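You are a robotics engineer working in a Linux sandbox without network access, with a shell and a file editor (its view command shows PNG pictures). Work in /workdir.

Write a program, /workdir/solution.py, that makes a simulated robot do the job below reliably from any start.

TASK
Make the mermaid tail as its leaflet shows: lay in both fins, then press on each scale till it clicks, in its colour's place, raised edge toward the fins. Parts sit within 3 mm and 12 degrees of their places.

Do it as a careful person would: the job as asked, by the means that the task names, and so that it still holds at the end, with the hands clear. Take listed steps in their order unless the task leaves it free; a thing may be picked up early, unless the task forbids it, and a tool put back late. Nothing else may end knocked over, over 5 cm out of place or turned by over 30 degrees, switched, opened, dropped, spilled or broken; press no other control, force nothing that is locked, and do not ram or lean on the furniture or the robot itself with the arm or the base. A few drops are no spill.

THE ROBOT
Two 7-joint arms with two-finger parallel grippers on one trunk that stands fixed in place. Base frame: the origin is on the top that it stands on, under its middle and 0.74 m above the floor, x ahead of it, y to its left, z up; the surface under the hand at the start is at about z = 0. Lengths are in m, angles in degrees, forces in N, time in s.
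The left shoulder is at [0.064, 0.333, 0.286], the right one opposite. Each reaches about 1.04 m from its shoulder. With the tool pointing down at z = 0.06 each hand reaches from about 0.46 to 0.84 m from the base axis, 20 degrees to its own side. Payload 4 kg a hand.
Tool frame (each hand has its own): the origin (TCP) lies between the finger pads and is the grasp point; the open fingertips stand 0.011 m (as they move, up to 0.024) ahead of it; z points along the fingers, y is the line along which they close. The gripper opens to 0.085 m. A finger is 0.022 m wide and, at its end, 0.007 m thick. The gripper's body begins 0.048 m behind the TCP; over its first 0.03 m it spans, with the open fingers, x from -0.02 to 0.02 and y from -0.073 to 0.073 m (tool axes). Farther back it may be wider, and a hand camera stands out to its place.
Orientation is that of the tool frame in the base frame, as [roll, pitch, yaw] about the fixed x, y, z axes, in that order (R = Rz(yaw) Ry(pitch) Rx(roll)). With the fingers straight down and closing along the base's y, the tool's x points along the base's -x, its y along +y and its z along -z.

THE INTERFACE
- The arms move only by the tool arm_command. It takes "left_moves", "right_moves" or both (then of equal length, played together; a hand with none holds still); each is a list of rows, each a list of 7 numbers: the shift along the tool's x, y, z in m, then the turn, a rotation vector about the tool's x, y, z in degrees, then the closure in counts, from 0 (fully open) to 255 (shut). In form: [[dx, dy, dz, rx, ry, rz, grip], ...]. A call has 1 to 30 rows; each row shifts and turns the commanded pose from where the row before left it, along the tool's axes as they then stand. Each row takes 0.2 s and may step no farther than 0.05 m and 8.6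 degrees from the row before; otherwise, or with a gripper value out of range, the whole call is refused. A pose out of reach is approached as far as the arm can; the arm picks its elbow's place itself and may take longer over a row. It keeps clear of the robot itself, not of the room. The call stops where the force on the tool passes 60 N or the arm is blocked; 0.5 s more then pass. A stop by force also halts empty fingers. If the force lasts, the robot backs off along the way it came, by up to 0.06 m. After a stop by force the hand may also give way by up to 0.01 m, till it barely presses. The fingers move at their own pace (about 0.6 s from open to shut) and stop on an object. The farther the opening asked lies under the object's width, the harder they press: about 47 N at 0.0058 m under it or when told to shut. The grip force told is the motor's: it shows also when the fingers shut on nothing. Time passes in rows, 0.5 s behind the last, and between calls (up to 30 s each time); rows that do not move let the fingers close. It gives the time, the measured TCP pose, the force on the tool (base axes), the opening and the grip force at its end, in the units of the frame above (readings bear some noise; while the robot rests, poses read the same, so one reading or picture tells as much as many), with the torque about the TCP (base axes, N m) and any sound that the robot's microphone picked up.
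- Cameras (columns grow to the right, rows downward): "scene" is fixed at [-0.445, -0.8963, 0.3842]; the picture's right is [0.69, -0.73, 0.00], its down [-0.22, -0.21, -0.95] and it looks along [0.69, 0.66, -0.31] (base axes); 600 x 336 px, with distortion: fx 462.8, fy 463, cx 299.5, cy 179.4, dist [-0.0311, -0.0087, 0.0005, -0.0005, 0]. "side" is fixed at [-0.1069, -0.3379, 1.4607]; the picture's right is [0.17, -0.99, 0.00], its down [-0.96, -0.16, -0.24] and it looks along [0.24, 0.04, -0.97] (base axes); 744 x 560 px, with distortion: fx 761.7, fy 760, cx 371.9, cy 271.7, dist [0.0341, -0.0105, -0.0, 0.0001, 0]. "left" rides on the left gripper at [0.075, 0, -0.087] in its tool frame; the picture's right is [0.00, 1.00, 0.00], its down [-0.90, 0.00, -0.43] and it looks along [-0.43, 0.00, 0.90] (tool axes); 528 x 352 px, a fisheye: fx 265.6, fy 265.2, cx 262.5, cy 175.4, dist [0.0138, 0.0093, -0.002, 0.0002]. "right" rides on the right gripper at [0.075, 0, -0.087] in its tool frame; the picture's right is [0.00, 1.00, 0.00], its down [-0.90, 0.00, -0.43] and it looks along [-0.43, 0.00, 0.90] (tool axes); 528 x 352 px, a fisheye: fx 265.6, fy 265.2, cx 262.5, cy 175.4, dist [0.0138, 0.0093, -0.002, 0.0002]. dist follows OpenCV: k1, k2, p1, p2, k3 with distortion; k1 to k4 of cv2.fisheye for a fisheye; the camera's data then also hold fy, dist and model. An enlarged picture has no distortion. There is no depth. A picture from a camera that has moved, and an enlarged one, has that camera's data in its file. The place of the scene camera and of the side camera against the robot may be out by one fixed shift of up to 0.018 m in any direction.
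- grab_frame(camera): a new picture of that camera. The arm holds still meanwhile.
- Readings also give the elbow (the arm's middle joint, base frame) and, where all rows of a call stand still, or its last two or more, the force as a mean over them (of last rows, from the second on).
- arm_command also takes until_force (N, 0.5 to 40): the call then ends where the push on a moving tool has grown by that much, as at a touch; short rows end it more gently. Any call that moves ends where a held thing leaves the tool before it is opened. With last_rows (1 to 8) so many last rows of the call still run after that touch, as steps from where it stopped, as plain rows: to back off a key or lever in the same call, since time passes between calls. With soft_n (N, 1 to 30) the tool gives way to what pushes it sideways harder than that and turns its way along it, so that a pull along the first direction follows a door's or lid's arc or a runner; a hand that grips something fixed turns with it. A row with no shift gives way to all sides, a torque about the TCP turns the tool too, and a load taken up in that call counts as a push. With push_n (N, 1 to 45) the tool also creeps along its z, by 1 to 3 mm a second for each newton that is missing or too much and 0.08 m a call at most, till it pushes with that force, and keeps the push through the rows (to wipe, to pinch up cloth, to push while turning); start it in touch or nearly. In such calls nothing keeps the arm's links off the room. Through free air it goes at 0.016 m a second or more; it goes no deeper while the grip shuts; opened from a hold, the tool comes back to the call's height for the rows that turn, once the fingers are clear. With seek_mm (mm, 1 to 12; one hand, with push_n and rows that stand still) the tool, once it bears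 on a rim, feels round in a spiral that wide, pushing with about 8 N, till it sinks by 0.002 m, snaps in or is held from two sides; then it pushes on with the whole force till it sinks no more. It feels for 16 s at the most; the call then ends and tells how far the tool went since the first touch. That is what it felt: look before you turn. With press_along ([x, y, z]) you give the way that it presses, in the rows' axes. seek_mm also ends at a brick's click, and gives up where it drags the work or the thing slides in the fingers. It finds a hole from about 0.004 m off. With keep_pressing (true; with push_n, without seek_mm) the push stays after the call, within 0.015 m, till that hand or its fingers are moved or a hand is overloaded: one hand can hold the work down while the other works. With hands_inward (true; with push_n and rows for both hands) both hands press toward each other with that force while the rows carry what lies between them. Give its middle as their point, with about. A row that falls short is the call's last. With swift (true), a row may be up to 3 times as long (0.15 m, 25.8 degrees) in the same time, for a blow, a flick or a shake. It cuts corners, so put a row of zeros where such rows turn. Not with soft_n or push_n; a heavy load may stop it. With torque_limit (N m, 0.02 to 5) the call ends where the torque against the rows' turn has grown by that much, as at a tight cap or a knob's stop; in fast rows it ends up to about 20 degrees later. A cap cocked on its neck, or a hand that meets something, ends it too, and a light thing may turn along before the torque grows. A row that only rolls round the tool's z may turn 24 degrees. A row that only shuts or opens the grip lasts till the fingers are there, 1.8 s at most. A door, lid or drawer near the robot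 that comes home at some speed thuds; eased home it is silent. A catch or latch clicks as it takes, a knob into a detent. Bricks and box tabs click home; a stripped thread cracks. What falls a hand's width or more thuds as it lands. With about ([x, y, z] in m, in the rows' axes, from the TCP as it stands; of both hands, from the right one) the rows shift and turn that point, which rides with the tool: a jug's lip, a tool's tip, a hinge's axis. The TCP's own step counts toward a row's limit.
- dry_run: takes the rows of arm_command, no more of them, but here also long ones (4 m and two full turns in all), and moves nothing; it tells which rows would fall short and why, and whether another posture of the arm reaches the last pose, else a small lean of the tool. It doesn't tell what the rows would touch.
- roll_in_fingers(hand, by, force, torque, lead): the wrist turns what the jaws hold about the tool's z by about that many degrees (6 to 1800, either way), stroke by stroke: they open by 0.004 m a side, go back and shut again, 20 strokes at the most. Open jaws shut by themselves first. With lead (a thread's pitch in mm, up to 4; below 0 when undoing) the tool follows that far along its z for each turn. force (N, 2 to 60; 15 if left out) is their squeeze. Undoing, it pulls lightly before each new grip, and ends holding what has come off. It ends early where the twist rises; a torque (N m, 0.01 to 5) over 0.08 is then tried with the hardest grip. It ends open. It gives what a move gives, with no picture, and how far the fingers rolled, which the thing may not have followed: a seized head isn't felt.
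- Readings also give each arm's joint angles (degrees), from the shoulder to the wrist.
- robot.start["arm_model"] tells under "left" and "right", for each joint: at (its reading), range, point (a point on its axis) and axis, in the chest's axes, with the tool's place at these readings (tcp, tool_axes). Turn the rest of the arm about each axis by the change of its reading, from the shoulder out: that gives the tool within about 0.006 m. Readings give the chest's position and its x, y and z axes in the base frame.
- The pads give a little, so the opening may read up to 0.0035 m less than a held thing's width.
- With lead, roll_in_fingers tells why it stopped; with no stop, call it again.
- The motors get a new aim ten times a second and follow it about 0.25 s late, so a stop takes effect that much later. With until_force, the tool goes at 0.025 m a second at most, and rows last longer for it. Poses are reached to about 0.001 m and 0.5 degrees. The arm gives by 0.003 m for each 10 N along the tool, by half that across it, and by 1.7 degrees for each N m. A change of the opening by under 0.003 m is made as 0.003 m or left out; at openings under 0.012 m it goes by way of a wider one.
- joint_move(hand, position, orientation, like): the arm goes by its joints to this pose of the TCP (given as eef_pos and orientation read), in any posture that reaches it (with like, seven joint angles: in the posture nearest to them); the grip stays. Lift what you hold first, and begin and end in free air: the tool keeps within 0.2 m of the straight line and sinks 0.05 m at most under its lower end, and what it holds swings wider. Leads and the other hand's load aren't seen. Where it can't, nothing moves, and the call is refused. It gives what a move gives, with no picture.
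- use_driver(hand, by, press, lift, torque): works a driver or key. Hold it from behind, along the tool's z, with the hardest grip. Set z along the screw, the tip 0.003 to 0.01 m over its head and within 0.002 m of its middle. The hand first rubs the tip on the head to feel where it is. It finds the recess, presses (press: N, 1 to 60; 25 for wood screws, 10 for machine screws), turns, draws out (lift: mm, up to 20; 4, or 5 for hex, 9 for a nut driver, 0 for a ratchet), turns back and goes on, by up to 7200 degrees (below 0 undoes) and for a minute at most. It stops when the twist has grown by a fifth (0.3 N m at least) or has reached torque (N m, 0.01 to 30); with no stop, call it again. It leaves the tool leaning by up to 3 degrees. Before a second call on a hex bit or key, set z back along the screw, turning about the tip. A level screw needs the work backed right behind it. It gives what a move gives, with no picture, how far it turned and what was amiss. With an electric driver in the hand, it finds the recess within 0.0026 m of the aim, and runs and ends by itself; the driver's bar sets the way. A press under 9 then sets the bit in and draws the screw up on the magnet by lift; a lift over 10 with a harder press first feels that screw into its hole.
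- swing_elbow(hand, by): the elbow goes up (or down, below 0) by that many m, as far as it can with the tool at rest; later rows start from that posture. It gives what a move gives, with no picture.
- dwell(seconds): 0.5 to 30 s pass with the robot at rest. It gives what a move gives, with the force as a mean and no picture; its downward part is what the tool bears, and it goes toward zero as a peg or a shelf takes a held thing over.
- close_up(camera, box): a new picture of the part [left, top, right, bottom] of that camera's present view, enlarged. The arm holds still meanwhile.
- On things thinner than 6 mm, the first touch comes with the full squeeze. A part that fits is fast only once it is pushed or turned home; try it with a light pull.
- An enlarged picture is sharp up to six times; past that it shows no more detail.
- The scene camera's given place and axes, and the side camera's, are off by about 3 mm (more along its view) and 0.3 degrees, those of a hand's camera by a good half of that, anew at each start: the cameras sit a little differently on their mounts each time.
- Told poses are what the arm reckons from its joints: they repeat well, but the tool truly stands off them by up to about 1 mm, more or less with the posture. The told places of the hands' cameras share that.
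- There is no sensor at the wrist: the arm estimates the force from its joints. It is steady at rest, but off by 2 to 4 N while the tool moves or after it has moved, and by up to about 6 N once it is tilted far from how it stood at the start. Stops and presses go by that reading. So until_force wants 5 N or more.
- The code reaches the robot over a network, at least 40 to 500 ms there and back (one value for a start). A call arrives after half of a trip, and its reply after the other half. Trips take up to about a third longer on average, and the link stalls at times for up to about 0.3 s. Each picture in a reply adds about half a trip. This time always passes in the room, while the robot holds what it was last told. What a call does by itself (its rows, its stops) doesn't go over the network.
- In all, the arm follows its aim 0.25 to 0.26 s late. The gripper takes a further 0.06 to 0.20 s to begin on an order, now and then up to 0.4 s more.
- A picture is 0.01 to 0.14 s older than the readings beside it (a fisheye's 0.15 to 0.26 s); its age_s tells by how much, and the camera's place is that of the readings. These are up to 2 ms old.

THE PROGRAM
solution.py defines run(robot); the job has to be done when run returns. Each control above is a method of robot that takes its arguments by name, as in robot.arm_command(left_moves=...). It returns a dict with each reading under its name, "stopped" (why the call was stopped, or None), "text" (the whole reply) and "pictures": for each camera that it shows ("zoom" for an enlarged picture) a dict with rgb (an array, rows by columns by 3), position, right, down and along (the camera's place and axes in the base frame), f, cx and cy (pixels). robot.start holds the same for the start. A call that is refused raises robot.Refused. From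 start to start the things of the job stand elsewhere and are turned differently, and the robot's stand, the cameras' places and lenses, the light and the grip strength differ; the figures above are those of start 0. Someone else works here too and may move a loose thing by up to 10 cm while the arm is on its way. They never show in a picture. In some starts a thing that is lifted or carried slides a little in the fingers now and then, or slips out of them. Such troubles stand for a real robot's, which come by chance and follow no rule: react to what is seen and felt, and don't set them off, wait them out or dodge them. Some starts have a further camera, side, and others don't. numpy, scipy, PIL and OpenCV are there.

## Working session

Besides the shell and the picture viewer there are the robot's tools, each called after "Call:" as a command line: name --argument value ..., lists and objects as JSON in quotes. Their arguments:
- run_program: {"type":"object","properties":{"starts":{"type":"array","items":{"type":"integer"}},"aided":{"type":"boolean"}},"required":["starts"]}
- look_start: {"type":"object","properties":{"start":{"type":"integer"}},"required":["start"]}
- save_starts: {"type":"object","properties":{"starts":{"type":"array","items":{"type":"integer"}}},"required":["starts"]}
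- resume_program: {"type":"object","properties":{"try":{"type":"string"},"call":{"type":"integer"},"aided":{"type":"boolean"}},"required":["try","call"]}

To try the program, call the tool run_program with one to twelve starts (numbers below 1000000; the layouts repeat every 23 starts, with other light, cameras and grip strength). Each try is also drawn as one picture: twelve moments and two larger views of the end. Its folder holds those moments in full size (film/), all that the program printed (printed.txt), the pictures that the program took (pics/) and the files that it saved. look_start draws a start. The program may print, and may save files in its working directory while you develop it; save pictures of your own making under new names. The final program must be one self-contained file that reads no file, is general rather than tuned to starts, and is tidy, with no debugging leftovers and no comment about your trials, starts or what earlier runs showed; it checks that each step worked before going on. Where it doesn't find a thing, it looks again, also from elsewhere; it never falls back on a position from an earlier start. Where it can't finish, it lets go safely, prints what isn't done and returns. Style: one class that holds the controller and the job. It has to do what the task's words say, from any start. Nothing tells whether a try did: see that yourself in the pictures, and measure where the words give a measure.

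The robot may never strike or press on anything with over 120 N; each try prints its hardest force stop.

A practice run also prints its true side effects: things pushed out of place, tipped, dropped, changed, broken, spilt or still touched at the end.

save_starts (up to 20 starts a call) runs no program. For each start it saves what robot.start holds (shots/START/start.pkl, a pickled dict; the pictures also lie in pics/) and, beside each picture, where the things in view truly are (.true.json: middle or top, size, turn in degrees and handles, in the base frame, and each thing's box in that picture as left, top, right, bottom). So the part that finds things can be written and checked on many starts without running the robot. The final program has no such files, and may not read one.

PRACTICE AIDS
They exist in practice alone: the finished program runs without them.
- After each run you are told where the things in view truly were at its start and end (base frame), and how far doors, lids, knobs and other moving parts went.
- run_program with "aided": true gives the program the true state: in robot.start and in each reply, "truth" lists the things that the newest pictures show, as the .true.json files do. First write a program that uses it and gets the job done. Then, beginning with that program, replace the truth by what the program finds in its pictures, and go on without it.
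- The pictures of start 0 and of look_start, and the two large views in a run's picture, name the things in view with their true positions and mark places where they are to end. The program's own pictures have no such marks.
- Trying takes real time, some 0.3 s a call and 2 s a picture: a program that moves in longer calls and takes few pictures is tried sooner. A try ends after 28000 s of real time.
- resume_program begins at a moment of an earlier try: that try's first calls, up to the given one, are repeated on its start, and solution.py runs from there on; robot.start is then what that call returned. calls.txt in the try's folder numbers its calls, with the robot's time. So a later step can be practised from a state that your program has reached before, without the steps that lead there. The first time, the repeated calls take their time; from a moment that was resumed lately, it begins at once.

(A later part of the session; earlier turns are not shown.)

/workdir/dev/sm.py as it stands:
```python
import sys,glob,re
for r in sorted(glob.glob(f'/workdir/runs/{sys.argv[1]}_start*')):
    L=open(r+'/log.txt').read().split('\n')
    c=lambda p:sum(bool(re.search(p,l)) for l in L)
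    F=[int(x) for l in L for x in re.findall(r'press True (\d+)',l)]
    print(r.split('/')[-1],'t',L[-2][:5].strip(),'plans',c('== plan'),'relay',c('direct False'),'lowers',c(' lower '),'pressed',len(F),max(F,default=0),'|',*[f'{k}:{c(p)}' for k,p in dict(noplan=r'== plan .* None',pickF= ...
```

Call:
run_program --starts '[7,8,10,2,3,5,15,16,17,19,21,22]'

```text
start 7: the program ran to its end; ended at 2313 s after 999 calls; force stops 0; side effects: none; picture: runs/023_start7/film.png
truly, at the start (base frame, m): tail form middle [0.305, -0.005, 0.01], turned -90.0 degrees; tail fin middle [0.467, 0.137, 0.005], turned -69.0 degrees; tail fin middle [0.459, -0.171, 0.005], turned -91.0 degrees; purple tail scale middle [0.476, 0.283, 0.01], turned 122.0 degrees; pink tail scale middle [0.366, -0.474, 0.01], turned -2.0 degrees; pink tail scale middle [0.405, 0.393, 0.022], turned 159.0 degrees; purple tail scale middle [0.19, 0.223, 0.011], turned 76.0 degrees; pink tail scale middle [0.165, -0.099, 0.01], turned 177.0 degrees; white tail scale middle [0.239, -0.224, 0.022], turned -138.0 degrees; pink tail scale middle [0.193, -0.436, 0.01], turned 107.0 degrees; purple tail scale middle [0.49, -0.171, 0.011], turned -14.0 degrees; pink tail scale middle [0.344, 0.32, 0.022], turned 24.0 degrees; pink tail scale middle [0.161, 0.346, 0.01], turned -78.0 degrees; purple tail scale middle [0.358, -0.226, 0.022], turned 65.0 degrees; white tail scale middle [0.487, -0.275, 0.01], turned 38.0 degrees; pink tail scale middle [0.469, -0.018, 0.01], turned 54.0 degrees
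truly, at the end (base frame, m): tail form middle [0.305, -0.005, 0.01], turned -90.0 degrees; tail fin middle [0.355, -0.11, 0.019], turned -48.0 degrees; tail fin middle [0.255, -0.11, 0.019], turned -132.0 degrees; purple tail scale middle [0.376, 0.058, 0.024], turned -90.0 degrees; pink tail scale middle [0.258, 0.092, 0.024], turned -90.0 degrees; pink tail scale middle [0.305, 0.024, 0.024], turned -90.0 degrees; purple tail scale middle [0.305, -0.044, 0.024], turned -91.0 degrees; pink tail scale middle [0.329, 0.058, 0.024], turned -91.0 degrees; white tail scale middle [0.282, -0.01, 0.024], turned -90.0 degrees; pink tail scale middle [0.352, 0.092, 0.024], turned -91.0 degrees; purple tail scale middle [0.376, 0.126, 0.024], turned -90.0 degrees; pink tail scale middle [0.329, 0.126, 0.024], turned -91.0 degrees; pink tail scale middle [0.282, 0.126, 0.024], turned -91.0 degrees; purple tail scale middle [0.235, 0.126, 0.024], turned -90.0 degrees; white tail scale middle [0.258, 0.024, 0.024], turned -90.0 degrees; pink tail scale middle [0.282, 0.058, 0.024], turned -90.0 degrees
laid 19 2112s real

start 8: the program ran to its end; ended at 2454 s after 1263 calls; force stops 0; side effects: none; picture: runs/023_start8/film.png
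truly, at the start (base frame, m): tail form middle [0.314, -0.013, 0.01], turned -89.0 degrees; tail fin middle [0.483, 0.126, 0.005], turned -95.0 degrees; tail fin middle [0.476, -0.053, 0.005], turned -97.0 degrees; purple tail scale middle [0.449, 0.231, 0.01], turned 28.0 degrees; pink tail scale middle [0.486, -0.396, 0.01], turned 162.0 degrees; pink tail scale middle [0.241, 0.29, 0.022], turned 20.0 degrees; purple tail scale middle [0.156, 0.318, 0.012], turned 159.0 degrees; pink tail scale middle [0.145, -0.252, 0.01], turned 50.0 degrees; white tail scale middle [0.152, -0.181, 0.01], turned -7.0 degrees; pink tail scale middle [0.215, -0.465, 0.01], turned 101.0 degrees; purple tail scale middle [0.394, -0.385, 0.022], turned 165.0 degrees; pink tail scale middle [0.323, 0.322, 0.022], turned 137.0 degrees; pink tail scale middle [0.452, 0.367, 0.01], turned 27.0 degrees; purple tail scale middle [0.439, -0.259, 0.01], turned -137.0 degrees; white tail scale middle [0.221, -0.334, 0.022], turned 169.0 degrees; pink tail scale middle [0.484, 0.083, 0.019], turned -166.0 degrees
truly, at the end (base frame, m): tail form middle [0.315, -0.013, 0.01], turned -89.0 degrees; tail fin middle [0.367, -0.117, 0.019], turned -47.0 degrees; tail fin middle [0.267, -0.119, 0.019], turned -131.0 degrees; purple tail scale middle [0.384, 0.051, 0.024], turned -89.0 degrees; pink tail scale middle [0.289, 0.118, 0.024], turned -89.0 degrees; pink tail scale middle [0.314, 0.016, 0.024], turned -89.0 degrees; purple tail scale middle [0.383, 0.119, 0.024], turned -88.0 degrees; pink tail scale middle [0.336, 0.118, 0.024], turned -89.0 degrees; white tail scale middle [0.361, 0.017, 0.024], turned -89.0 degrees; pink tail scale middle [0.266, 0.083, 0.024], turned -89.0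 degrees; purple tail scale middle [0.242, 0.117, 0.024], turned -90.0 degrees; pink tail scale middle [0.29, 0.05, 0.024], turned -89.0 degrees; pink tail scale middle [0.36, 0.085, 0.024], turned -89.0 degrees; purple tail scale middle [0.315, -0.052, 0.024], turned -89.0 degrees; white tail scale middle [0.267, 0.015, 0.024], turned -89.0 degrees; pink tail scale middle [0.337, 0.051, 0.024], turned -90.0 degrees
laid 19 2246s real

start 10: the program ran to its end; ended at 2006 s after 955 calls; force stops 0; side effects: none; picture: runs/023_start10/film.png
truly, at the start (base frame, m): tail form middle [0.305, -0.005, 0.01], turned -90.0 degrees; tail fin middle [0.495, 0.089, 0.005], turned -115.0 degrees; tail fin middle [0.506, -0.04, 0.005], turned 85.0 degrees; purple tail scale middle [0.356, 0.337, 0.022], turned 131.0 degrees; pink tail scale middle [0.32, -0.5, 0.01], turned 136.0 degrees; pink tail scale middle [0.5, 0.289, 0.01], turned -161.0 degrees; purple tail scale middle [0.156, 0.247, 0.01], turned -88.0 degrees; pink tail scale middle [0.49, -0.102, 0.01], turned 47.0 degrees; white tail scale middle [0.452, -0.315, 0.01], turned -125.0 degrees; pink tail scale middle [0.185, -0.399, 0.012], turned 101.0 degrees; purple tail scale middle [0.461, -0.232, 0.01], turned -128.0 degrees; pink tail scale middle [0.397, 0.439, 0.012], turned 155.0 degrees; pink tail scale middle [0.149, 0.319, 0.01], turned -63.0 degrees; purple tail scale middle [0.153, -0.248, 0.01], turned 21.0 degrees; white tail scale middle [0.309, -0.207, 0.011], turned -176.0 degrees; pink tail scale middle [0.333, 0.213, 0.022], turned -132.0 degrees
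truly, at the end (base frame, m): tail form middle [0.305, -0.005, 0.01], turned -90.0 degrees; tail fin middle [0.355, -0.11, 0.019], turned -48.0 degrees; tail fin middle [0.254, -0.11, 0.019], turned -132.0 degrees; purple tail scale middle [0.235, 0.126, 0.024], turned -90.0 degrees; pink tail scale middle [0.282, 0.058, 0.024], turned -91.0 degrees; pink tail scale middle [0.352, 0.092, 0.024], turned -91.0 degrees; purple tail scale middle [0.376, 0.058, 0.024], turned -91.0 degrees; pink tail scale middle [0.305, 0.024, 0.024], turned -91.0 degrees; white tail scale middle [0.258, 0.024, 0.024], turned -91.0 degrees; pink tail scale middle [0.329, 0.126, 0.024], turned -90.0 degrees; purple tail scale middle [0.305, -0.044, 0.024], turned -91.0 degrees; pink tail scale middle [0.329, 0.058, 0.024], turned -90.0 degrees; pink tail scale middle [0.282, 0.126, 0.024], turned -90.0 degrees; purple tail scale middle [0.376, 0.126, 0.024], turned -90.0 degrees; white tail scale middle [0.282, -0.01, 0.024], turned -91.0 degrees; pink tail scale middle [0.258, 0.092, 0.024], turned -91.0 degrees
laid 19 1903s real

start 2: the program ran to its end; ended at 2059 s after 978 calls; force stops 0; side effects: none; picture: runs/023_start2/film.png
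truly, at the start (base frame, m): tail form middle [0.305, -0.105, 0.01], turned -90.0 degrees; tail fin middle [0.48, 0.191, 0.005], turned 69.0 degrees; tail fin middle [0.498, -0.381, 0.005], turned 2.0 degrees; purple tail scale middle [0.278, 0.261, 0.022], turned -11.0 degrees; pink tail scale middle [0.152, -0.428, 0.01], turned -119.0 degrees; pink tail scale middle [0.394, 0.127, 0.022], turned -163.0 degrees; purple tail scale middle [0.217, 0.145, 0.022], turned 147.0 degrees; pink tail scale middle [0.235, -0.574, 0.01], turned -60.0 degrees; white tail scale middle [0.458, -0.443, 0.01], turned -171.0 degrees; pink tail scale middle [0.16, -0.319, 0.01], turned -85.0 degrees; purple tail scale middle [0.372, -0.479, 0.022], turned 121.0 degrees; pink tail scale middle [0.157, 0.301, 0.01], turned -73.0 degrees; pink tail scale middle [0.345, 0.377, 0.01], turned 169.0 degrees; purple tail scale middle [0.482, -0.303, 0.01], turned -110.0 degrees; white tail scale middle [0.456, -0.539, 0.01], turned -140.0 degrees; pink tail scale middle [0.452, -0.008, 0.01], turned 80.0 degrees
truly, at the end (base frame, m): tail form middle [0.305, -0.105, 0.01], turned -90.0 degrees; tail fin middle [0.255, -0.211, 0.019], turned -132.0 degrees; tail fin middle [0.354, -0.209, 0.019], turned -48.0 degrees; purple tail scale middle [0.235, -0.042, 0.024], turned -90.0 degrees; pink tail scale middle [0.282, 0.026, 0.024], turned -90.0 degrees; pink tail scale middle [0.305, -0.076, 0.024], turned -91.0 degrees; purple tail scale middle [0.235, 0.026, 0.024], turned -91.0 degrees; pink tail scale middle [0.352, -0.008, 0.024], turned -90.0 degrees; white tail scale middle [0.282, -0.11, 0.024], turned -90.0 degrees; pink tail scale middle [0.329, 0.026, 0.024], turned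 -90.0 degrees; purple tail scale middle [0.376, 0.026, 0.024], turned -90.0 degrees; pink tail scale middle [0.258, -0.008, 0.024], turned -91.0 degrees; pink tail scale middle [0.329, -0.042, 0.024], turned -91.0 degrees; purple tail scale middle [0.305, -0.144, 0.024], turned -91.0 degrees; white tail scale middle [0.352, -0.076, 0.024], turned -91.0 degrees; pink tail scale middle [0.282, -0.042, 0.024], turned -91.0 degrees
laid 19 1977s real

start 3: the program ran to its end; ended at 1709 s after 856 calls; force stops 0; side effects: none; picture: runs/023_start3/film.png
truly, at the start (base frame, m): tail form middle [0.305, -0.006, 0.01], turned -92.0 degrees; tail fin middle [0.483, 0.132, 0.005], turned -103.0 degrees; tail fin middle [0.475, -0.058, 0.005], turned -78.0 degrees; purple tail scale middle [0.323, 0.357, 0.022], turned 55.0 degrees; pink tail scale middle [0.442, -0.348, 0.01], turned 85.0 degrees; pink tail scale middle [0.153, 0.039, 0.01], turned -121.0 degrees; purple tail scale middle [0.143, 0.244, 0.01], turned -90.0 degrees; pink tail scale middle [0.494, -0.226, 0.01], turned 97.0 degrees; white tail scale middle [0.324, -0.23, 0.022], turned -141.0 degrees; pink tail scale middle [0.379, -0.489, 0.01], turned 66.0 degrees; purple tail scale middle [0.167, -0.366, 0.01], turned -169.0 degrees; pink tail scale middle [0.214, 0.277, 0.022], turned 70.0 degrees; pink tail scale middle [0.334, 0.48, 0.01], turned 133.0 degrees; purple tail scale middle [0.318, -0.328, 0.022], turned -150.0 degrees; white tail scale middle [0.166, -0.47, 0.01], turned 69.0 degrees; pink tail scale middle [0.46, 0.021, 0.01], turned 54.0 degrees
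truly, at the end (base frame, m): tail form middle [0.305, -0.006, 0.01], turned -92.0 degrees; tail fin middle [0.252, -0.109, 0.019], turned -134.0 degrees; tail fin middle [0.352, -0.113, 0.019], turned -50.0 degrees; purple tail scale middle [0.304, -0.045, 0.024], turned -92.0 degrees; pink tail scale middle [0.331, 0.056, 0.024], turned -93.0 degrees; pink tail scale middle [0.284, 0.058, 0.024], turned -93.0 degrees; purple tail scale middle [0.378, 0.055, 0.024], turned -94.0 degrees; pink tail scale middle [0.262, 0.093, 0.024], turned -92.0 degrees; white tail scale middle [0.282, -0.01, 0.024], turned -92.0 degrees; pink tail scale middle [0.356, 0.089, 0.024], turned -93.0 degrees; purple tail scale middle [0.38, 0.122, 0.024], turned -93.0 degrees; pink tail scale middle [0.306, 0.023, 0.024], turned -93.0 degrees; pink tail scale middle [0.333, 0.124, 0.024], turned -93.0 degrees; purple tail scale middle [0.237, 0.059, 0.024], turned -92.0 degrees; white tail scale middle [0.26, 0.025, 0.024], turned -92.0 degrees; pink tail scale middle [0.287, 0.126, 0.024], turned -93.0 degrees
laid 19 1717s real

start 5: the program ran to its end; ended at 1901 s after 899 calls; force stops 0; side effects: none; picture: runs/023_start5/film.png
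truly, at the start (base frame, m): tail form middle [0.314, -0.194, 0.01], turned -89.0 degrees; tail fin middle [0.477, -0.173, 0.005], turned -87.0 degrees; tail fin middle [0.46, -0.296, 0.005], turned -89.0 degrees; purple tail scale middle [0.429, 0.055, 0.01], turned 160.0 degrees; pink tail scale middle [0.454, -0.606, 0.01], turned 42.0 degrees; pink tail scale middle [0.138, -0.089, 0.01], turned 139.0 degrees; purple tail scale middle [0.136, 0.092, 0.01], turned -142.0 degrees; pink tail scale middle [0.418, -0.679, 0.01], turned -79.0 degrees; white tail scale middle [0.304, -0.7, 0.01], turned 33.0 degrees; pink tail scale middle [0.14, -0.647, 0.01], turned 43.0 degrees; purple tail scale middle [0.155, -0.205, 0.01], turned 132.0 degrees; pink tail scale middle [0.2, 0.276, 0.01], turned 121.0 degrees; pink tail scale middle [0.24, 0.126, 0.022], turned 128.0 degrees; purple tail scale middle [0.471, -0.277, 0.02], turned 51.0 degrees; white tail scale middle [0.243, -0.475, 0.022], turned 101.0 degrees; pink tail scale middle [0.421, 0.194, 0.01], turned 169.0 degrees
truly, at the end (base frame, m): tail form middle [0.314, -0.194, 0.01], turned -89.0 degrees; tail fin middle [0.265, -0.299, 0.019], turned -131.0 degrees; tail fin middle [0.366, -0.298, 0.019], turned -48.0 degrees; purple tail scale middle [0.384, -0.13, 0.024], turned -90.0 degrees; pink tail scale middle [0.337, -0.13, 0.024], turned -89.0 degrees; pink tail scale middle [0.289, -0.063, 0.024], turned -90.0 degrees; purple tail scale middle [0.243, -0.131, 0.024], turned -90.0 degrees; pink tail scale middle [0.266, -0.097, 0.024], turned -90.0 degrees; white tail scale middle [0.361, -0.164, 0.024], turned -90.0 degrees; pink tail scale middle [0.29, -0.131, 0.024], turned -90.0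 degrees; purple tail scale middle [0.383, -0.062, 0.024], turned -90.0 degrees; pink tail scale middle [0.36, -0.096, 0.024], turned -90.0 degrees; pink tail scale middle [0.314, -0.165, 0.024], turned -89.0 degrees; purple tail scale middle [0.315, -0.233, 0.024], turned -90.0 degrees; white tail scale middle [0.267, -0.165, 0.024], turned -90.0 degrees; pink tail scale middle [0.336, -0.062, 0.024], turned -90.0 degrees
laid 19 1802s real

start 15: the program ran to its end; ended at 1844 s after 949 calls; force stops 0; side effects: none; picture: runs/023_start15/film.png
truly, at the start (base frame, m): tail form middle [0.301, -0.119, 0.01], turned -90.0 degrees; tail fin middle [0.482, -0.123, 0.005], turned -116.0 degrees; tail fin middle [0.499, -0.249, 0.005], turned -101.0 degrees; purple tail scale middle [0.21, 0.294, 0.022], turned -98.0 degrees; pink tail scale middle [0.398, -0.423, 0.022], turned -14.0 degrees; pink tail scale middle [0.384, 0.332, 0.011], turned -176.0 degrees; purple tail scale middle [0.133, 0.034, 0.01], turned -63.0 degrees; pink tail scale middle [0.269, -0.582, 0.01], turned -150.0 degrees; white tail scale middle [0.558, -0.444, 0.01], turned 158.0 degrees; pink tail scale middle [0.157, -0.459, 0.01], turned 104.0 degrees; purple tail scale middle [0.274, -0.341, 0.022], turned 107.0 degrees; pink tail scale middle [0.153, 0.151, 0.01], turned -99.0 degrees; pink tail scale middle [0.487, 0.026, 0.01], turned -101.0 degrees; purple tail scale middle [0.165, -0.361, 0.01], turned 107.0 degrees; white tail scale middle [0.181, -0.584, 0.01], turned 44.0 degrees; pink tail scale middle [0.459, 0.104, 0.01], turned 77.0 degrees
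truly, at the end (base frame, m): tail form middle [0.301, -0.119, 0.01], turned -90.0 degrees; tail fin middle [0.352, -0.224, 0.019], turned -48.0 degrees; tail fin middle [0.251, -0.224, 0.019], turned -132.0 degrees; purple tail scale middle [0.23, 0.012, 0.024], turned -89.0 degrees; pink tail scale middle [0.277, 0.012, 0.024], turned -90.0 degrees; pink tail scale middle [0.301, -0.09, 0.024], turned -90.0 degrees; purple tail scale middle [0.372, -0.056, 0.024], turned -90.0 degrees; pink tail scale middle [0.348, -0.022, 0.024], turned -90.0 degrees; white tail scale middle [0.301, -0.022, 0.024], turned -90.0 degrees; pink tail scale middle [0.324, 0.012, 0.024], turned -91.0 degrees; purple tail scale middle [0.231, -0.056, 0.024], turned -90.0 degrees; pink tail scale middle [0.278, -0.056, 0.024], turned -90.0 degrees; pink tail scale middle [0.254, -0.022, 0.024], turned -90.0 degrees; purple tail scale middle [0.371, 0.012, 0.024], turned -89.0 degrees; white tail scale middle [0.325, -0.124, 0.024], turned -90.0 degrees; pink tail scale middle [0.325, -0.056, 0.024], turned -90.0 degrees
laid 19 1881s real

start 16: the program ran to its end; ended at 3214 s after 1774 calls; force stops 0; side effects: none; picture: runs/023_start16/film.png
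truly, at the start (base frame, m): tail form middle [0.305, -0.005, 0.01], turned -90.0 degrees; tail fin middle [0.471, 0.088, 0.005], turned 94.0 degrees; tail fin middle [0.472, -0.189, 0.005], turned 81.0 degrees; purple tail scale middle [0.483, 0.215, 0.01], turned -88.0 degrees; pink tail scale middle [0.369, -0.353, 0.022], turned -86.0 degrees; pink tail scale middle [0.315, 0.211, 0.022], turned -25.0 degrees; purple tail scale middle [0.458, 0.319, 0.01], turned 117.0 degrees; pink tail scale middle [0.158, -0.388, 0.01], turned 88.0 degrees; white tail scale middle [0.153, -0.149, 0.01], turned -72.0 degrees; pink tail scale middle [0.449, -0.353, 0.01], turned -173.0 degrees; purple tail scale middle [0.179, -0.469, 0.01], turned -50.0 degrees; pink tail scale middle [0.164, 0.335, 0.01], turned -60.0 degrees; pink tail scale middle [0.38, 0.375, 0.022], turned -121.0 degrees; purple tail scale middle [0.16, -0.282, 0.01], turned 114.0 degrees; white tail scale middle [0.469, -0.435, 0.01], turned 126.0 degrees; pink tail scale middle [0.296, 0.324, 0.022], turned -80.0 degrees
truly, at the end (base frame, m): tail form middle [0.305, -0.005, 0.01], turned -90.0 degrees; tail fin middle [0.254, -0.11, 0.019], turned -132.0 degrees; tail fin middle [0.356, -0.11, 0.019], turned -48.0 degrees; purple tail scale middle [0.376, 0.058, 0.024], turned -91.0 degrees; pink tail scale middle [0.352, 0.092, 0.024], turned -91.0 degrees; pink tail scale middle [0.305, 0.024, 0.024], turned -90.0 degrees; purple tail scale middle [0.235, 0.058, 0.024], turned -90.0 degrees; pink tail scale middle [0.282, 0.126, 0.024], turned -90.0 degrees; white tail scale middle [0.258, 0.024, 0.024], turned -90.0 degrees; pink tail scale middle [0.282, 0.058, 0.024], turned -91.0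 degrees; purple tail scale middle [0.376, 0.126, 0.024], turned -90.0 degrees; pink tail scale middle [0.329, 0.126, 0.024], turned -90.0 degrees; pink tail scale middle [0.329, 0.058, 0.024], turned -91.0 degrees; purple tail scale middle [0.235, 0.126, 0.024], turned -90.0 degrees; white tail scale middle [0.329, -0.01, 0.024], turned -90.0 degrees; pink tail scale middle [0.258, 0.092, 0.024], turned -90.0 degrees
laid 19 3167s real

start 17: the program ran to its end; ended at 2452 s after 1098 calls; force stops 0; side effects: none; picture: runs/023_start17/film.png
truly, at the start (base frame, m): tail form middle [0.305, 0.095, 0.01], turned -90.0 degrees; tail fin middle [0.476, 0.293, 0.005], turned -98.0 degrees; tail fin middle [0.461, -0.018, 0.005], turned -81.0 degrees; purple tail scale middle [0.202, 0.567, 0.01], turned -163.0 degrees; pink tail scale middle [0.291, -0.387, 0.01], turned -71.0 degrees; pink tail scale middle [0.129, 0.423, 0.01], turned -13.0 degrees; purple tail scale middle [0.15, 0.214, 0.01], turned 95.0 degrees; pink tail scale middle [0.137, -0.232, 0.01], turned -112.0 degrees; white tail scale middle [0.401, -0.129, 0.022], turned 66.0 degrees; pink tail scale middle [0.329, -0.168, 0.022], turned -12.0 degrees; purple tail scale middle [0.403, -0.357, 0.01], turned -40.0 degrees; pink tail scale middle [0.327, 0.454, 0.022], turned 112.0 degrees; pink tail scale middle [0.261, 0.291, 0.012], turned -114.0 degrees; purple tail scale middle [0.243, -0.233, 0.022], turned 78.0 degrees; white tail scale middle [0.454, -0.249, 0.01], turned -35.0 degrees; pink tail scale middle [0.457, 0.116, 0.01], turned 69.0 degrees
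truly, at the end (base frame, m): tail form middle [0.305, 0.095, 0.01], turned -90.0 degrees; tail fin middle [0.355, -0.01, 0.019], turned -48.0 degrees; tail fin middle [0.255, -0.01, 0.019], turned -132.0 degrees; purple tail scale middle [0.376, 0.158, 0.024], turned -91.0 degrees; pink tail scale middle [0.258, 0.192, 0.024], turned -90.0 degrees; pink tail scale middle [0.282, 0.226, 0.024], turned -93.0 degrees; purple tail scale middle [0.305, 0.056, 0.024], turned -91.0 degrees; pink tail scale middle [0.329, 0.158, 0.024], turned -89.0 degrees; white tail scale middle [0.352, 0.124, 0.024], turned -91.0 degrees; pink tail scale middle [0.352, 0.192, 0.024], turned -90.0 degrees; purple tail scale middle [0.235, 0.226, 0.024], turned -90.0 degrees; pink tail scale middle [0.282, 0.158, 0.024], turned -90.0 degrees; pink tail scale middle [0.329, 0.226, 0.024], turned -91.0 degrees; purple tail scale middle [0.376, 0.226, 0.024], turned -90.0 degrees; white tail scale middle [0.329, 0.09, 0.024], turned -91.0 degrees; pink tail scale middle [0.305, 0.124, 0.024], turned -90.0 degrees
laid 19 2265s real

start 19: the program ran to its end; ended at 1856 s after 975 calls; force stops 0; side effects: none; picture: runs/023_start19/film.png
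truly, at the start (base frame, m): tail form middle [0.268, 0.096, 0.01], turned -99.0 degrees; tail fin middle [0.474, 0.225, 0.005], turned -95.0 degrees; tail fin middle [0.455, -0.135, 0.005], turned -81.0 degrees; purple tail scale middle [0.483, 0.262, 0.019], turned 142.0 degrees; pink tail scale middle [0.496, -0.121, 0.012], turned 40.0 degrees; pink tail scale middle [0.456, 0.448, 0.01], turned 127.0 degrees; purple tail scale middle [0.156, 0.545, 0.01], turned -49.0 degrees; pink tail scale middle [0.179, -0.386, 0.01], turned 61.0 degrees; white tail scale middle [0.208, -0.288, 0.022], turned 101.0 degrees; pink tail scale middle [0.455, -0.328, 0.01], turned 23.0 degrees; purple tail scale middle [0.542, -0.249, 0.01], turned 18.0 degrees; pink tail scale middle [0.334, 0.573, 0.01], turned 92.0 degrees; pink tail scale middle [0.472, 0.352, 0.01], turned 154.0 degrees; purple tail scale middle [0.286, -0.242, 0.022], turned 94.0 degrees; white tail scale middle [0.452, -0.032, 0.01], turned -9.0 degrees; pink tail scale middle [0.38, 0.341, 0.022], turned -90.0 degrees
truly, at the end (base frame, m): tail form middle [0.268, 0.096, 0.01], turned -99.0 degrees; tail fin middle [0.301, -0.015, 0.019], turned -57.0 degrees; tail fin middle [0.201, 0.0, 0.019], turned -141.0 degrees; purple tail scale middle [0.209, 0.169, 0.024], turned -100.0 degrees; pink tail scale middle [0.273, 0.125, 0.024], turned -99.0 degrees; pink tail scale middle [0.237, 0.199, 0.024], turned -100.0 degrees; purple tail scale middle [0.359, 0.214, 0.024], turned -99.0 degrees; pink tail scale middle [0.33, 0.184, 0.024], turned -100.0 degrees; white tail scale middle [0.226, 0.132, 0.024], turned -100.0 degrees; pink tail scale middle [0.255, 0.162, 0.024], turned -99.0 degrees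; purple tail scale middle [0.22, 0.237, 0.024], turned -100.0 degrees; pink tail scale middle [0.312, 0.221, 0.024], turned -100.0 degrees; pink tail scale middle [0.266, 0.229, 0.024], turned -100.0 degrees; purple tail scale middle [0.348, 0.147, 0.024], turned -98.0 degrees; white tail scale middle [0.29, 0.087, 0.024], turned -100.0 degrees; pink tail scale middle [0.301, 0.154, 0.024], turned -100.0 degrees
laid 19 1851s real

start 21: the program ran to its end; ended at 1787 s after 967 calls; force stops 0; side effects: none; picture: runs/023_start21/film.png
truly, at the start (base frame, m): tail form middle [0.305, -0.105, 0.01], turned -90.0 degrees; tail fin middle [0.473, -0.002, 0.005], turned -113.0 degrees; tail fin middle [0.456, -0.178, 0.005], turned 103.0 degrees; purple tail scale middle [0.293, 0.114, 0.022], turned -55.0 degrees; pink tail scale middle [0.363, -0.415, 0.022], turned -59.0 degrees; pink tail scale middle [0.467, 0.192, 0.01], turned -130.0 degrees; purple tail scale middle [0.156, -0.05, 0.01], turned 161.0 degrees; pink tail scale middle [0.143, -0.412, 0.01], turned -99.0 degrees; white tail scale middle [0.327, -0.571, 0.01], turned -115.0 degrees; pink tail scale middle [0.184, -0.57, 0.01], turned -27.0 degrees; purple tail scale middle [0.458, -0.37, 0.01], turned 10.0 degrees; pink tail scale middle [0.157, 0.314, 0.01], turned 113.0 degrees; pink tail scale middle [0.142, 0.191, 0.01], turned -23.0 degrees; purple tail scale middle [0.457, -0.491, 0.01], turned 62.0 degrees; white tail scale middle [0.269, -0.309, 0.012], turned 91.0 degrees; pink tail scale middle [0.385, 0.188, 0.022], turned 44.0 degrees
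truly, at the end (base frame, m): tail form middle [0.305, -0.105, 0.01], turned -90.0 degrees; tail fin middle [0.355, -0.211, 0.019], turned -48.0 degrees; tail fin middle [0.256, -0.209, 0.019], turned -132.0 degrees; purple tail scale middle [0.234, -0.042, 0.024], turned -90.0 degrees; pink tail scale middle [0.282, -0.042, 0.024], turned -91.0 degrees; pink tail scale middle [0.329, 0.026, 0.024], turned -91.0 degrees; purple tail scale middle [0.376, 0.026, 0.024], turned -91.0 degrees; pink tail scale middle [0.282, 0.026, 0.024], turned -91.0 degrees; white tail scale middle [0.352, -0.076, 0.024], turned -90.0 degrees; pink tail scale middle [0.258, -0.008, 0.024], turned -90.0 degrees; purple tail scale middle [0.235, 0.026, 0.024], turned -90.0 degrees; pink tail scale middle [0.352, -0.008, 0.024], turned -90.0 degrees; pink tail scale middle [0.328, -0.042, 0.024], turned -90.0 degrees; purple tail scale middle [0.375, -0.042, 0.024], turned -90.0 degrees; white tail scale middle [0.281, -0.11, 0.024], turned -90.0 degrees; pink tail scale middle [0.305, -0.076, 0.024], turned -90.0 degrees
laid 19 1784s real

start 22: the program ran to its end; ended at 1902 s after 906 calls; force stops 0; side effects: none; picture: runs/023_start22/film.png
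truly, at the start (base frame, m): tail form middle [0.305, -0.205, 0.01], turned -90.0 degrees; tail fin middle [0.465, -0.177, 0.005], turned 74.0 degrees; tail fin middle [0.469, -0.469, 0.005], turned 123.0 degrees; purple tail scale middle [0.384, 0.019, 0.022], turned -173.0 degrees; pink tail scale middle [0.432, -0.47, 0.01], turned 91.0 degrees; pink tail scale middle [0.163, 0.109, 0.01], turned -172.0 degrees; purple tail scale middle [0.27, 0.119, 0.022], turned 36.0 degrees; pink tail scale middle [0.509, -0.462, 0.01], turned 135.0 degrees; white tail scale middle [0.157, -0.264, 0.01], turned 12.0 degrees; pink tail scale middle [0.138, -0.531, 0.01], turned 119.0 degrees; purple tail scale middle [0.266, -0.425, 0.022], turned -165.0 degrees; pink tail scale middle [0.352, 0.12, 0.022], turned -12.0 degrees; pink tail scale middle [0.364, 0.265, 0.01], turned 28.0 degrees; purple tail scale middle [0.223, -0.59, 0.022], turned -84.0 degrees; white tail scale middle [0.138, -0.454, 0.01], turned 65.0 degrees; pink tail scale middle [0.46, 0.145, 0.01], turned 43.0 degrees
truly, at the end (base frame, m): tail form middle [0.305, -0.205, 0.01], turned -90.0 degrees; tail fin middle [0.355, -0.311, 0.019], turned -48.0 degrees; tail fin middle [0.256, -0.31, 0.019], turned -132.0 degrees; purple tail scale middle [0.305, -0.244, 0.024], turned -91.0 degrees; pink tail scale middle [0.282, -0.142, 0.024], turned -90.0 degrees; pink tail scale middle [0.329, -0.074, 0.024], turned -90.0 degrees; purple tail scale middle [0.376, -0.142, 0.024], turned -90.0 degrees; pink tail scale middle [0.329, -0.142, 0.024], turned -90.0 degrees; white tail scale middle [0.305, -0.108, 0.024], turned -90.0 degrees; pink tail scale middle [0.258, -0.108, 0.024], turned -90.0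 degrees; purple tail scale middle [0.376, -0.074, 0.024], turned -90.0 degrees; pink tail scale middle [0.305, -0.176, 0.024], turned -91.0 degrees; pink tail scale middle [0.352, -0.108, 0.024], turned -90.0 degrees; purple tail scale middle [0.235, -0.074, 0.024], turned -90.0 degrees; white tail scale middle [0.258, -0.176, 0.024], turned -90.0 degrees; pink tail scale middle [0.282, -0.074, 0.024], turned -90.0 degrees
laid 19 1770s real
```

```bash
cd /workdir && python3 dev/sm.py 023; ls runs/023_start16 runs/023_start16/film | head -40
```

```text
023_start10 t 1898 plans 25 relay 6 lowers 25 pressed 17 39 | holdF:1 odd:1
023_start15 t 1874 plans 22 relay 2 lowers 53 pressed 17 39 | odd:1
023_start16 t 3163 plans 36 relay 3 lowers 232 pressed 17 41 | noplan:2 pickF:3 holdF:1 travF:3 left:2 search:2 odd:1
023_start17 t 2260 plans 30 relay 5 lowers 27 pressed 17 37 | noplan:1 pickF:3 travF:3 refused:2 left:1 search:1 odd:2
023_start19 t 1844 plans 24 relay 3 lowers 23 pressed 17 41 | noplan:1 pickF:1 odd:1
023_start2 t 1973 plans 25 relay 4 lowers 24 pressed 17 37 | pickF:1 holdF:1 refused:1 search:1 odd:2
023_start21 t 1781 plans 24 relay 2 lowers 27 pressed 17 40 | noplan:1 pickF:1 refused:1 odd:1
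023_start22 t 1764 plans 23 relay 4 lowers 23 pressed 17 42 | travF:1 refused:1 left:1 search:1 odd:1
023_start3 t 1712 plans 21 relay 2 lowers 21 pressed 17 39 | refused:1 odd:1
023_start5 t 1799 plans 23 relay 2 lowers 22 pressed 17 45 | pickF:1 odd:1
023_start7 t 2109 plans 25 relay 3 lowers 24 pressed 17 43 | noplan:1 travF:1 left:3 search:3 heard:1 odd:1
023_start8 t 2243 plans 32 relay 8 lowers 27 pressed 17 39 | noplan:2 pickF:2 holdF:1 refused:1 left:1 search:1 odd:1
runs/023_start16:
calls.txt
film
film.png
log.txt
pics
printed.txt
rec.pkl
solution.py

runs/023_start16/film:
00_0s.png
01_92s.png
02_154s.png
03_315s.png
04_490s.png
05_837s.png
06_1031s.png
07_1409s.png
08_1740s.png
09_2376s.png
10_2775s.png
11_3214s.png
```

```bash
cd /workdir && awk '/== plan/{if(n>3)print p, "-> lowers", n; p=$0; n=0} / lower /{n++} END{if(n>3)print p,n}' runs/023_start16/log.txt runs/023_start15/log.txt runs/023_start21/log.txt | cut -c1-210
```

```text
  920  == plan 12 call 530 pink scale 3 of row 4 left pink[381.0 375.1 12.0 y-121.1 t0.0]0.99 cost 238 direct True closing 0 lean 0 slant 14 1.0s -> lowers 4
 1722  == plan 26 call 967 purple scale 4 of row 6 right purple[459.7 -459.5 0.0 y-119.6 t0.0]1.00 cost 194 direct True closing 180 lean 8 slant 16 0.5s -> lowers 32
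 1925  == plan 27 call 1075 purple scale 4 of row 6 right purple[480.6 -300.9 0.0 y120.4 t0.0]0.99 cost 195 direct True closing 180 lean 8 slant 16 0.4s -> lowers 28
 2095  == plan 28 call 1173 purple scale 4 of row 6 right purple[480.3 -200.5 0.0 y120.4 t0.0]0.99 cost 194 direct True closing 180 lean 8 slant 16 0.4s -> lowers 28
 2254  == plan 29 call 1271 purple scale 4 of row 6 right purple[480.8 -140.6 0.0 y120.3 t0.0]0.99 cost 194 direct True closing 180 lean 8 slant 16 0.4s -> lowers 28
 2397  == plan 30 call 1369 purple scale 4 of row 6 right purple[460.4 -60.2 0.0 y120.1 t0.0]0.99 cost 194 direct True closing 180 lean 8 slant 16 0.4s -> lowers 28
 2579  == plan 31 call 1467 purple scale 4 of row 6 right purple[460.0 -0.4 0.0 y119.8 t0.0]0.99 cost 194 direct True closing 180 lean 8 slant 16 0.4s -> lowers 28
 2772  == plan 32 call 1565 purple scale 4 of row 6 right purple[460.2 100.5 0.0 y89.9 t0.0]0.99 cost 194 direct True closing 180 lean 8 slant 16 0.5s -> lowers 34
  729  == plan 8 call 397 white scale 3 of row 3 left white[230.1 372.1 0.0 y-108.7 t0.0]1.00 cost 225 direct True closing 180 lean 8 slant 16 0.6s -> lowers 7
 1449  == plan 18 call 742 pink scale 2 of row 6 left pink[397.8 -423.0 12.0 y-14.3 t0.0]0.98 cost 262 direct True closing 0 lean 26 slant 29 0.6s -> lowers 25
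  535  == plan 5 call 304 white scale 2 of row 2 left white[237.6 378.2 0.0 y0.3 t0.0]1.00 cost 297 direct True closing 0 lean 36 slant 38 0.9s -> lowers 4
```

View /workdir/runs/023_start16/film.png

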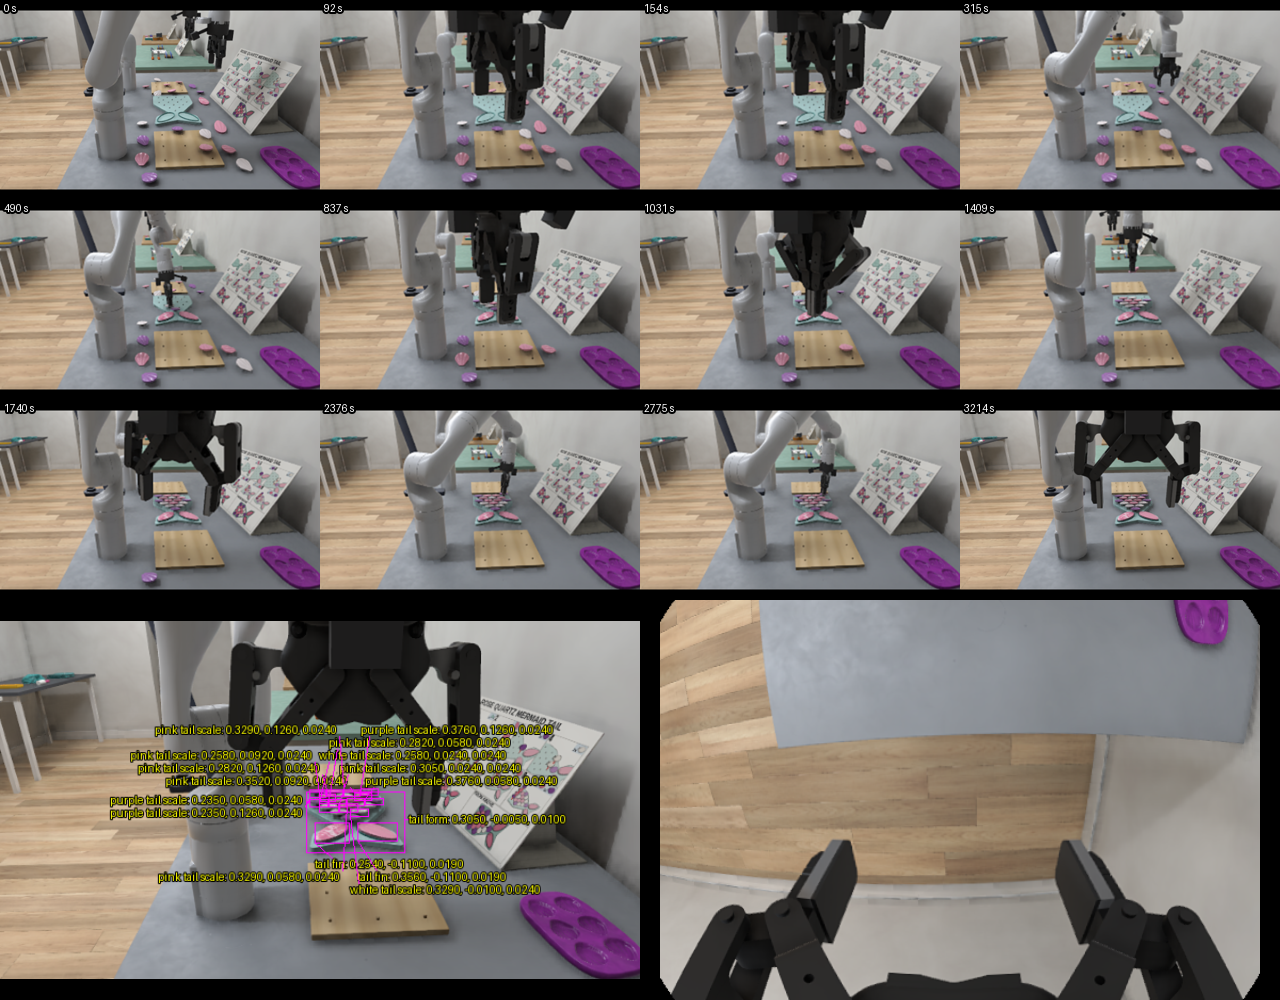

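```bash
cd /workdir && awk '/== plan 27 /{f=1} /== plan 28 /{f=0} f' runs/023_start16/log.txt | cut -c1-150 | head -48; echo ...; awk '/== plan 32 /{f=1} f' runs/023_start16/log.txt | cut -c1-170 | tail -32; echo; awk '/== plan 18 /{f=1} /== plan 19 /{f=0} f' runs/023_start15/log.txt | cut -c1-150 | head -40
```

```text
 1925  == plan 27 call 1075 purple scale 4 of row 6 right purple[480.6 -300.9 0.0 y120.4 t0.0]0.99 cost 195 direct True closing 180 lean 8 slant 16 0.
 1930  stock 69 [222, 221] [ 480.6 -300.9   11.1] 0.3s purple[480.6 -301.0 0.0 y120.3 t0.0]0.99 missing 0
 1933  pick True 0.0499
 1938  form 223 True [298.7 -4.4 0.0 y-89.9 t0.0]
 1939  hold 224 True [ 0.1 -0.2  0. ] [-0.9  0.  -0. ]
 1943  lower 6.0 err [0.2 0.1] F [ 0.2 -1.5  0.8]
 1946  lower 5.8 err [ 0.5 -0.2] F [-0.2 -1.4  0.3]
 1949  lower 6.4 err [-0.5 -0. ] F [-1.5 -1.9  0. ]
 1953  lower 6.4 err [ 0.1 -0.3] F [-1.6 -1.8  1.4]
 1957  lower 5.4 err [ 0.3 -0. ] F [ 0.4 -0.7  2.1]
 1961  lower 6.0 err [-0.1 -0.5] F [-1.   0.5  2.1]
 1965  lower 6.0 err [-0.6  0.3] F [ 1.  -0.5  1.1]
 1969  lower 5.5 err [ 0.1 -0.1] F [ 0.  -0.1 -0.4]
 1973  lower 6.5 err [ 0.3 -0.4] F [-0.6 -0.9  1.4]
 1978  form 225 True [298.2 -4.2 0.0 y-89.8 t0.0]
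 1980  hold 226 True [-0. -0.  0.] [-0.2  0.  -0. ]
 1987  lower 5.7 err [ 0.2 -0.2] F [ 0.1 -0.5 -0.1]
 1991  lower 5.8 err [-0.5 -0.1] F [-1.2  0.7  0.5]
 1995  lower 6.4 err [ 0.5 -0.3] F [-0.6  2.2  1.3]
 1999  lower 6.6 err [-0.1 -0.7] F [1.1 0.6 0.7]
 2004  lower 5.3 err [0.2 0.3] F [0.6 0.9 0.1]
 2009  lower 6.1 err [-0.3 -0.3] F [-0.6  1.1  1.1]
 2013  lower 5.7 err [0.4 0. ] F [0.5 0.6 1.8]
 2018  lower 5.5 err [ 0.1 -0.3] F [ 0.5 -0.6  2.4]
 2022  lower 6.5 err [ 0.4 -0.4] F [ 1.8 -0.2  1.8]
 2028  form 227 True [298.0 -4.3 0.0 y-89.8 t0.0]
 2030  hold 228 True [-0.  0.  0.] [-0.6  0.  -0. ]
 2036  lower 6.0 err [0.4 0.1] F [-0.6  0.   0.3]
 2040  lower 6.1 err [-0.4 -0.6] F [ 1.  -1.   1.3]
 2045  lower 6.4 err [0.2 0.1] F [0.1 0.2 1. ]
 2049  lower 6.5 err [0.6 0.1] F [0.  0.6 1.7]
 2054  lower 5.7 err [-0.4 -0.4] F [1.1 1.5 2.4]
 2058  lower 6.0 err [ 0.1 -0.1] F [0.8 1.7 0.6]
 2063  lower 5.9 err [0.2 0.4] F [0.5 0.1 1.4]
 2067  lower 5.6 err [-0.3 -0.4] F [1.  0.7 0.3]
 2071  lower 6.4 err [0.1 0.3] F [0.3 0.4 0.8]
 2081  hold 229 True [ 0.  0. -0.] [-0.3  0.  -0. ]
 2088  lower 0.1 err [-0.1  0. ] F [-2.3 -0.4  3.6]
 2095  stock 70 [230, 231] [ 480.  -200.    11.1] 0.3s purple[480.3 -200.5 0.0 y120.4 t0.0]0.99 missing 0
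 2095  lies [-0.6  0.  -0. ] [ 0.  -0.   0.4]
...
 2972  lower 5.4 err [-0.  -0.2] F [-1.6 -1.5  0. ]
 2986  hold 284 True [-0. -0. -0.] [ 0.1  0.  -0. ]
 2992  lower -0.8 err [0.6 0.6] F [-2.1  0.   1.4]
 3000  stock 80 [285, 286] [480.  320.   11.1] 0.3s purple[480.9 319.3 0.0 y89.7 t0.0]0.99 missing 0
 3000  lies [-0.7 -0.9  0. ] [ 0.  -0.  -0.3]
 3000  == plan 33 call 1675 purple scale 4 of row 6 right purple[480.9 319.3 0.0 y89.7 t0.0]0.99 cost 194 direct True closing 180 lean 8 slant 16 0.4s
 3007  stock 81 [288, 287] [480.9 319.3  11.1] 0.3s purple[480.9 319.1 0.0 y89.9 t0.0]1.00 missing 0
 3013  pick True 0.0499
 3018  # 1686 3040.5 ['stopped (right hand): the held thing left the tool']
 3018  TRAVEL FAILED right [47.1 63.  -8.4 42.5 -7.5 80.6 51.7] [ 56.6  58.8   0.   49.1   0.9  88.2 122.4]
 3019  SEARCH NEAR [415.7 212.8  99.3]
 3041  stock 82 [291, 292] [496. 156.  16.] 0.2s purple[496.1 156.4 0.0 y22.3 t0.0]0.97 missing 0
 3041  == plan 34 call 1702 purple scale 4 of row 6 left purple[496.1 156.4 0.0 y22.3 t0.0]0.97 cost 452 direct False closing -105 lean 0 slant 14 0.5s
 3054  stock 83 [294, 293] [496.1 156.4  11.1] 0.3s purple[496.3 155.1 0.0 y22.9 t0.0]0.99 missing 0
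 3060  pick True 0.0431
 3069  hold 295 True [ 0.4 -0.1 -0. ] [-0.8  0.  -0.5]
 3075  lower -0.2 err [0.3 0.3] F [ 2.5 -0.2  2.1]
 3082  stock 84 [296, 297] [300.  480.   11.1] 0.3s purple[300.5 480.1 0.0 y-179.3 t0.0]0.97 missing 0
 3082  lies [-0.5 -0.1  0. ] [-0.  -0.   0.7]
 3082  == plan 35 call 1726 purple scale 4 of row 6 left purple[300.5 480.1 0.0 y-179.3 t0.0]0.97 cost 197 direct True closing 0 lean 8 slant 16 0.4s
 3094  stock 85 [299, 298] [300.5 480.1  11.1] 0.3s purple[300.1 480.3 0.0 y-179.2 t0.0]0.98 missing 0
 3100  pick True 0.0499
 3108  form 300 True [305.5 -5.0 0.0 y-89.7 t0.0]
 3110  hold 301 True [ 0.3 -0.5  0. ] [0.6 0.  0. ]
 3118  lower 1.7 err [ 0.  -0.2] F [ 3.1 -0.2  2.5]
 3122  form 302 True [306.0 -4.7 0.0 y-89.7 t0.0]
 3126  stock 86 [302, 303] [375.4 125.4  25.1] 0.5s purple[375.1 125.1 14.0 y-90.7 t0.0]0.96 missing 0
 3126  lies [ 0.3 -0.3 -0. ] [-0. -0. -1.]
 3138  # 1759 3182.2 ['heard: snap']
 3140  press True 40 N
 3153  stock 87 [304, 305] [ 356.4 -109.6   14. ] 0.5s fin[356.0 -110.7 14.0 y-47.7 t0.0]0.99 missing 0
 3163  stock 88 [306, 307] [ 256.4 -110.    14. ] 0.5s fin[254.3 -109.7 14.0 y-132.0 t0.0]0.99 missing 0

 1449  == plan 18 call 742 pink scale 2 of row 6 left pink[397.8 -423.0 12.0 y-14.3 t0.0]0.98 cost 262 direct True closing 0 lean 26 slant 29 0.6s
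 1465  stock 52 [155, 154] [ 397.8 -423.    23.1] 0.4s pink[398.7 -422.6 12.0 y-13.8 t0.0]0.99 missing 0
 1473  pick True 0.05
 1486  form 156 True [301.6 -118.3 -0.0 y-89.8 t0.0]
 1488  hold 157 True [ 1.5 -3.3  0. ] [-3.  0.  0.]
 1496  lower 5.8 err [ 0.3 -0.1] F [1.3 2.7 0.1]
 1500  lower 5.5 err [-0.5 -0.2] F [0.6 1.3 0.6]
 1505  lower 5.8 err [-0.2  0.1] F [1.  1.4 1.5]
 1510  lower 5.4 err [-0.4 -0.1] F [0.3 2.1 1.4]
 1514  lower 5.7 err [-0.2 -0.4] F [0.8 1.8 1.4]
 1520  lower 5.6 err [-0.   0.4] F [0.5 2.3 1. ]
 1524  lower 5.8 err [ 0.1 -0.6] F [0.1 1.8 1.4]
 1529  lower 5.5 err [-0.1  0.4] F [-0.5  0.9  0.6]
 1535  lower 3.4 err [-1.3 -1. ] F [-1.3  0.4  0.6]
 1539  lower 4.5 err [ 1.  -0.3] F [-0.1  0.6  0.7]
 1546  form 158 True [301.5 -118.2 -0.0 y-89.9 t0.0]
 1549  hold 159 True [0.  0.2 0. ] [-0.8  0.   0. ]
 1556  lower 5.4 err [-0.1 -0.5] F [0.  0.6 1.3]
 1560  lower 5.5 err [0.1 0.1] F [0.7 1.9 2.9]
 1564  lower 5.4 err [-0.6  0.1] F [0.4 1.  2.4]
 1569  lower 5.4 err [ 0.2 -0.2] F [0.6 2.  2.3]
 1573  lower 5.6 err [-0.5 -0.2] F [0.5 1.4 1.3]
 1578  lower 5.6 err [0.5 0.3] F [0.6 1.5 1.6]
 1582  lower 5.6 err [-0.4 -0.3] F [1.  1.1 0.9]
 1587  lower 5.5 err [-0.1  0.8] F [0.7 0.9 0.9]
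 1591  lower 5.5 err [ 0.5 -0.8] F [1.5 1.  0.5]
 1598  form 160 True [301.4 -118.2 -0.0 y-89.9 t0.0]
 1601  hold 161 True [-2.9 -0.6 -0. ] [5.8 0.  0. ]
 1608  lower 4.6 err [0.5 0.3] F [1.1 1.  1.4]
 1613  lower 4.4 err [-0.3 -0.9] F [1.8 1.2 1. ]
 1617  lower 4.6 err [0.1 0.2] F [1.4 1.5 1.4]
 1622  lower 4.5 err [-0.2  0.2] F [1.7 3.1 2.5]
 1627  lower 3.4 err [-0.6 -0.4] F [0.6 1.9 1.7]
 1633  lower 3.3 err [0.3 0.1] F [1.3 2.5 1.8]
 1637  form 162 True [301.5 -118.6 -0.0 y-89.8 t0.0]
 1644  stock 53 [162, 163] [277.7  11.7  25.1] 1.7s pink[277.4 11.3 14.0 y-102.6 t0.0]0.94 missing 0
 1644  lies [ 0.4 -0.3  0. ] [ -0.   -0.  -12.7]
```

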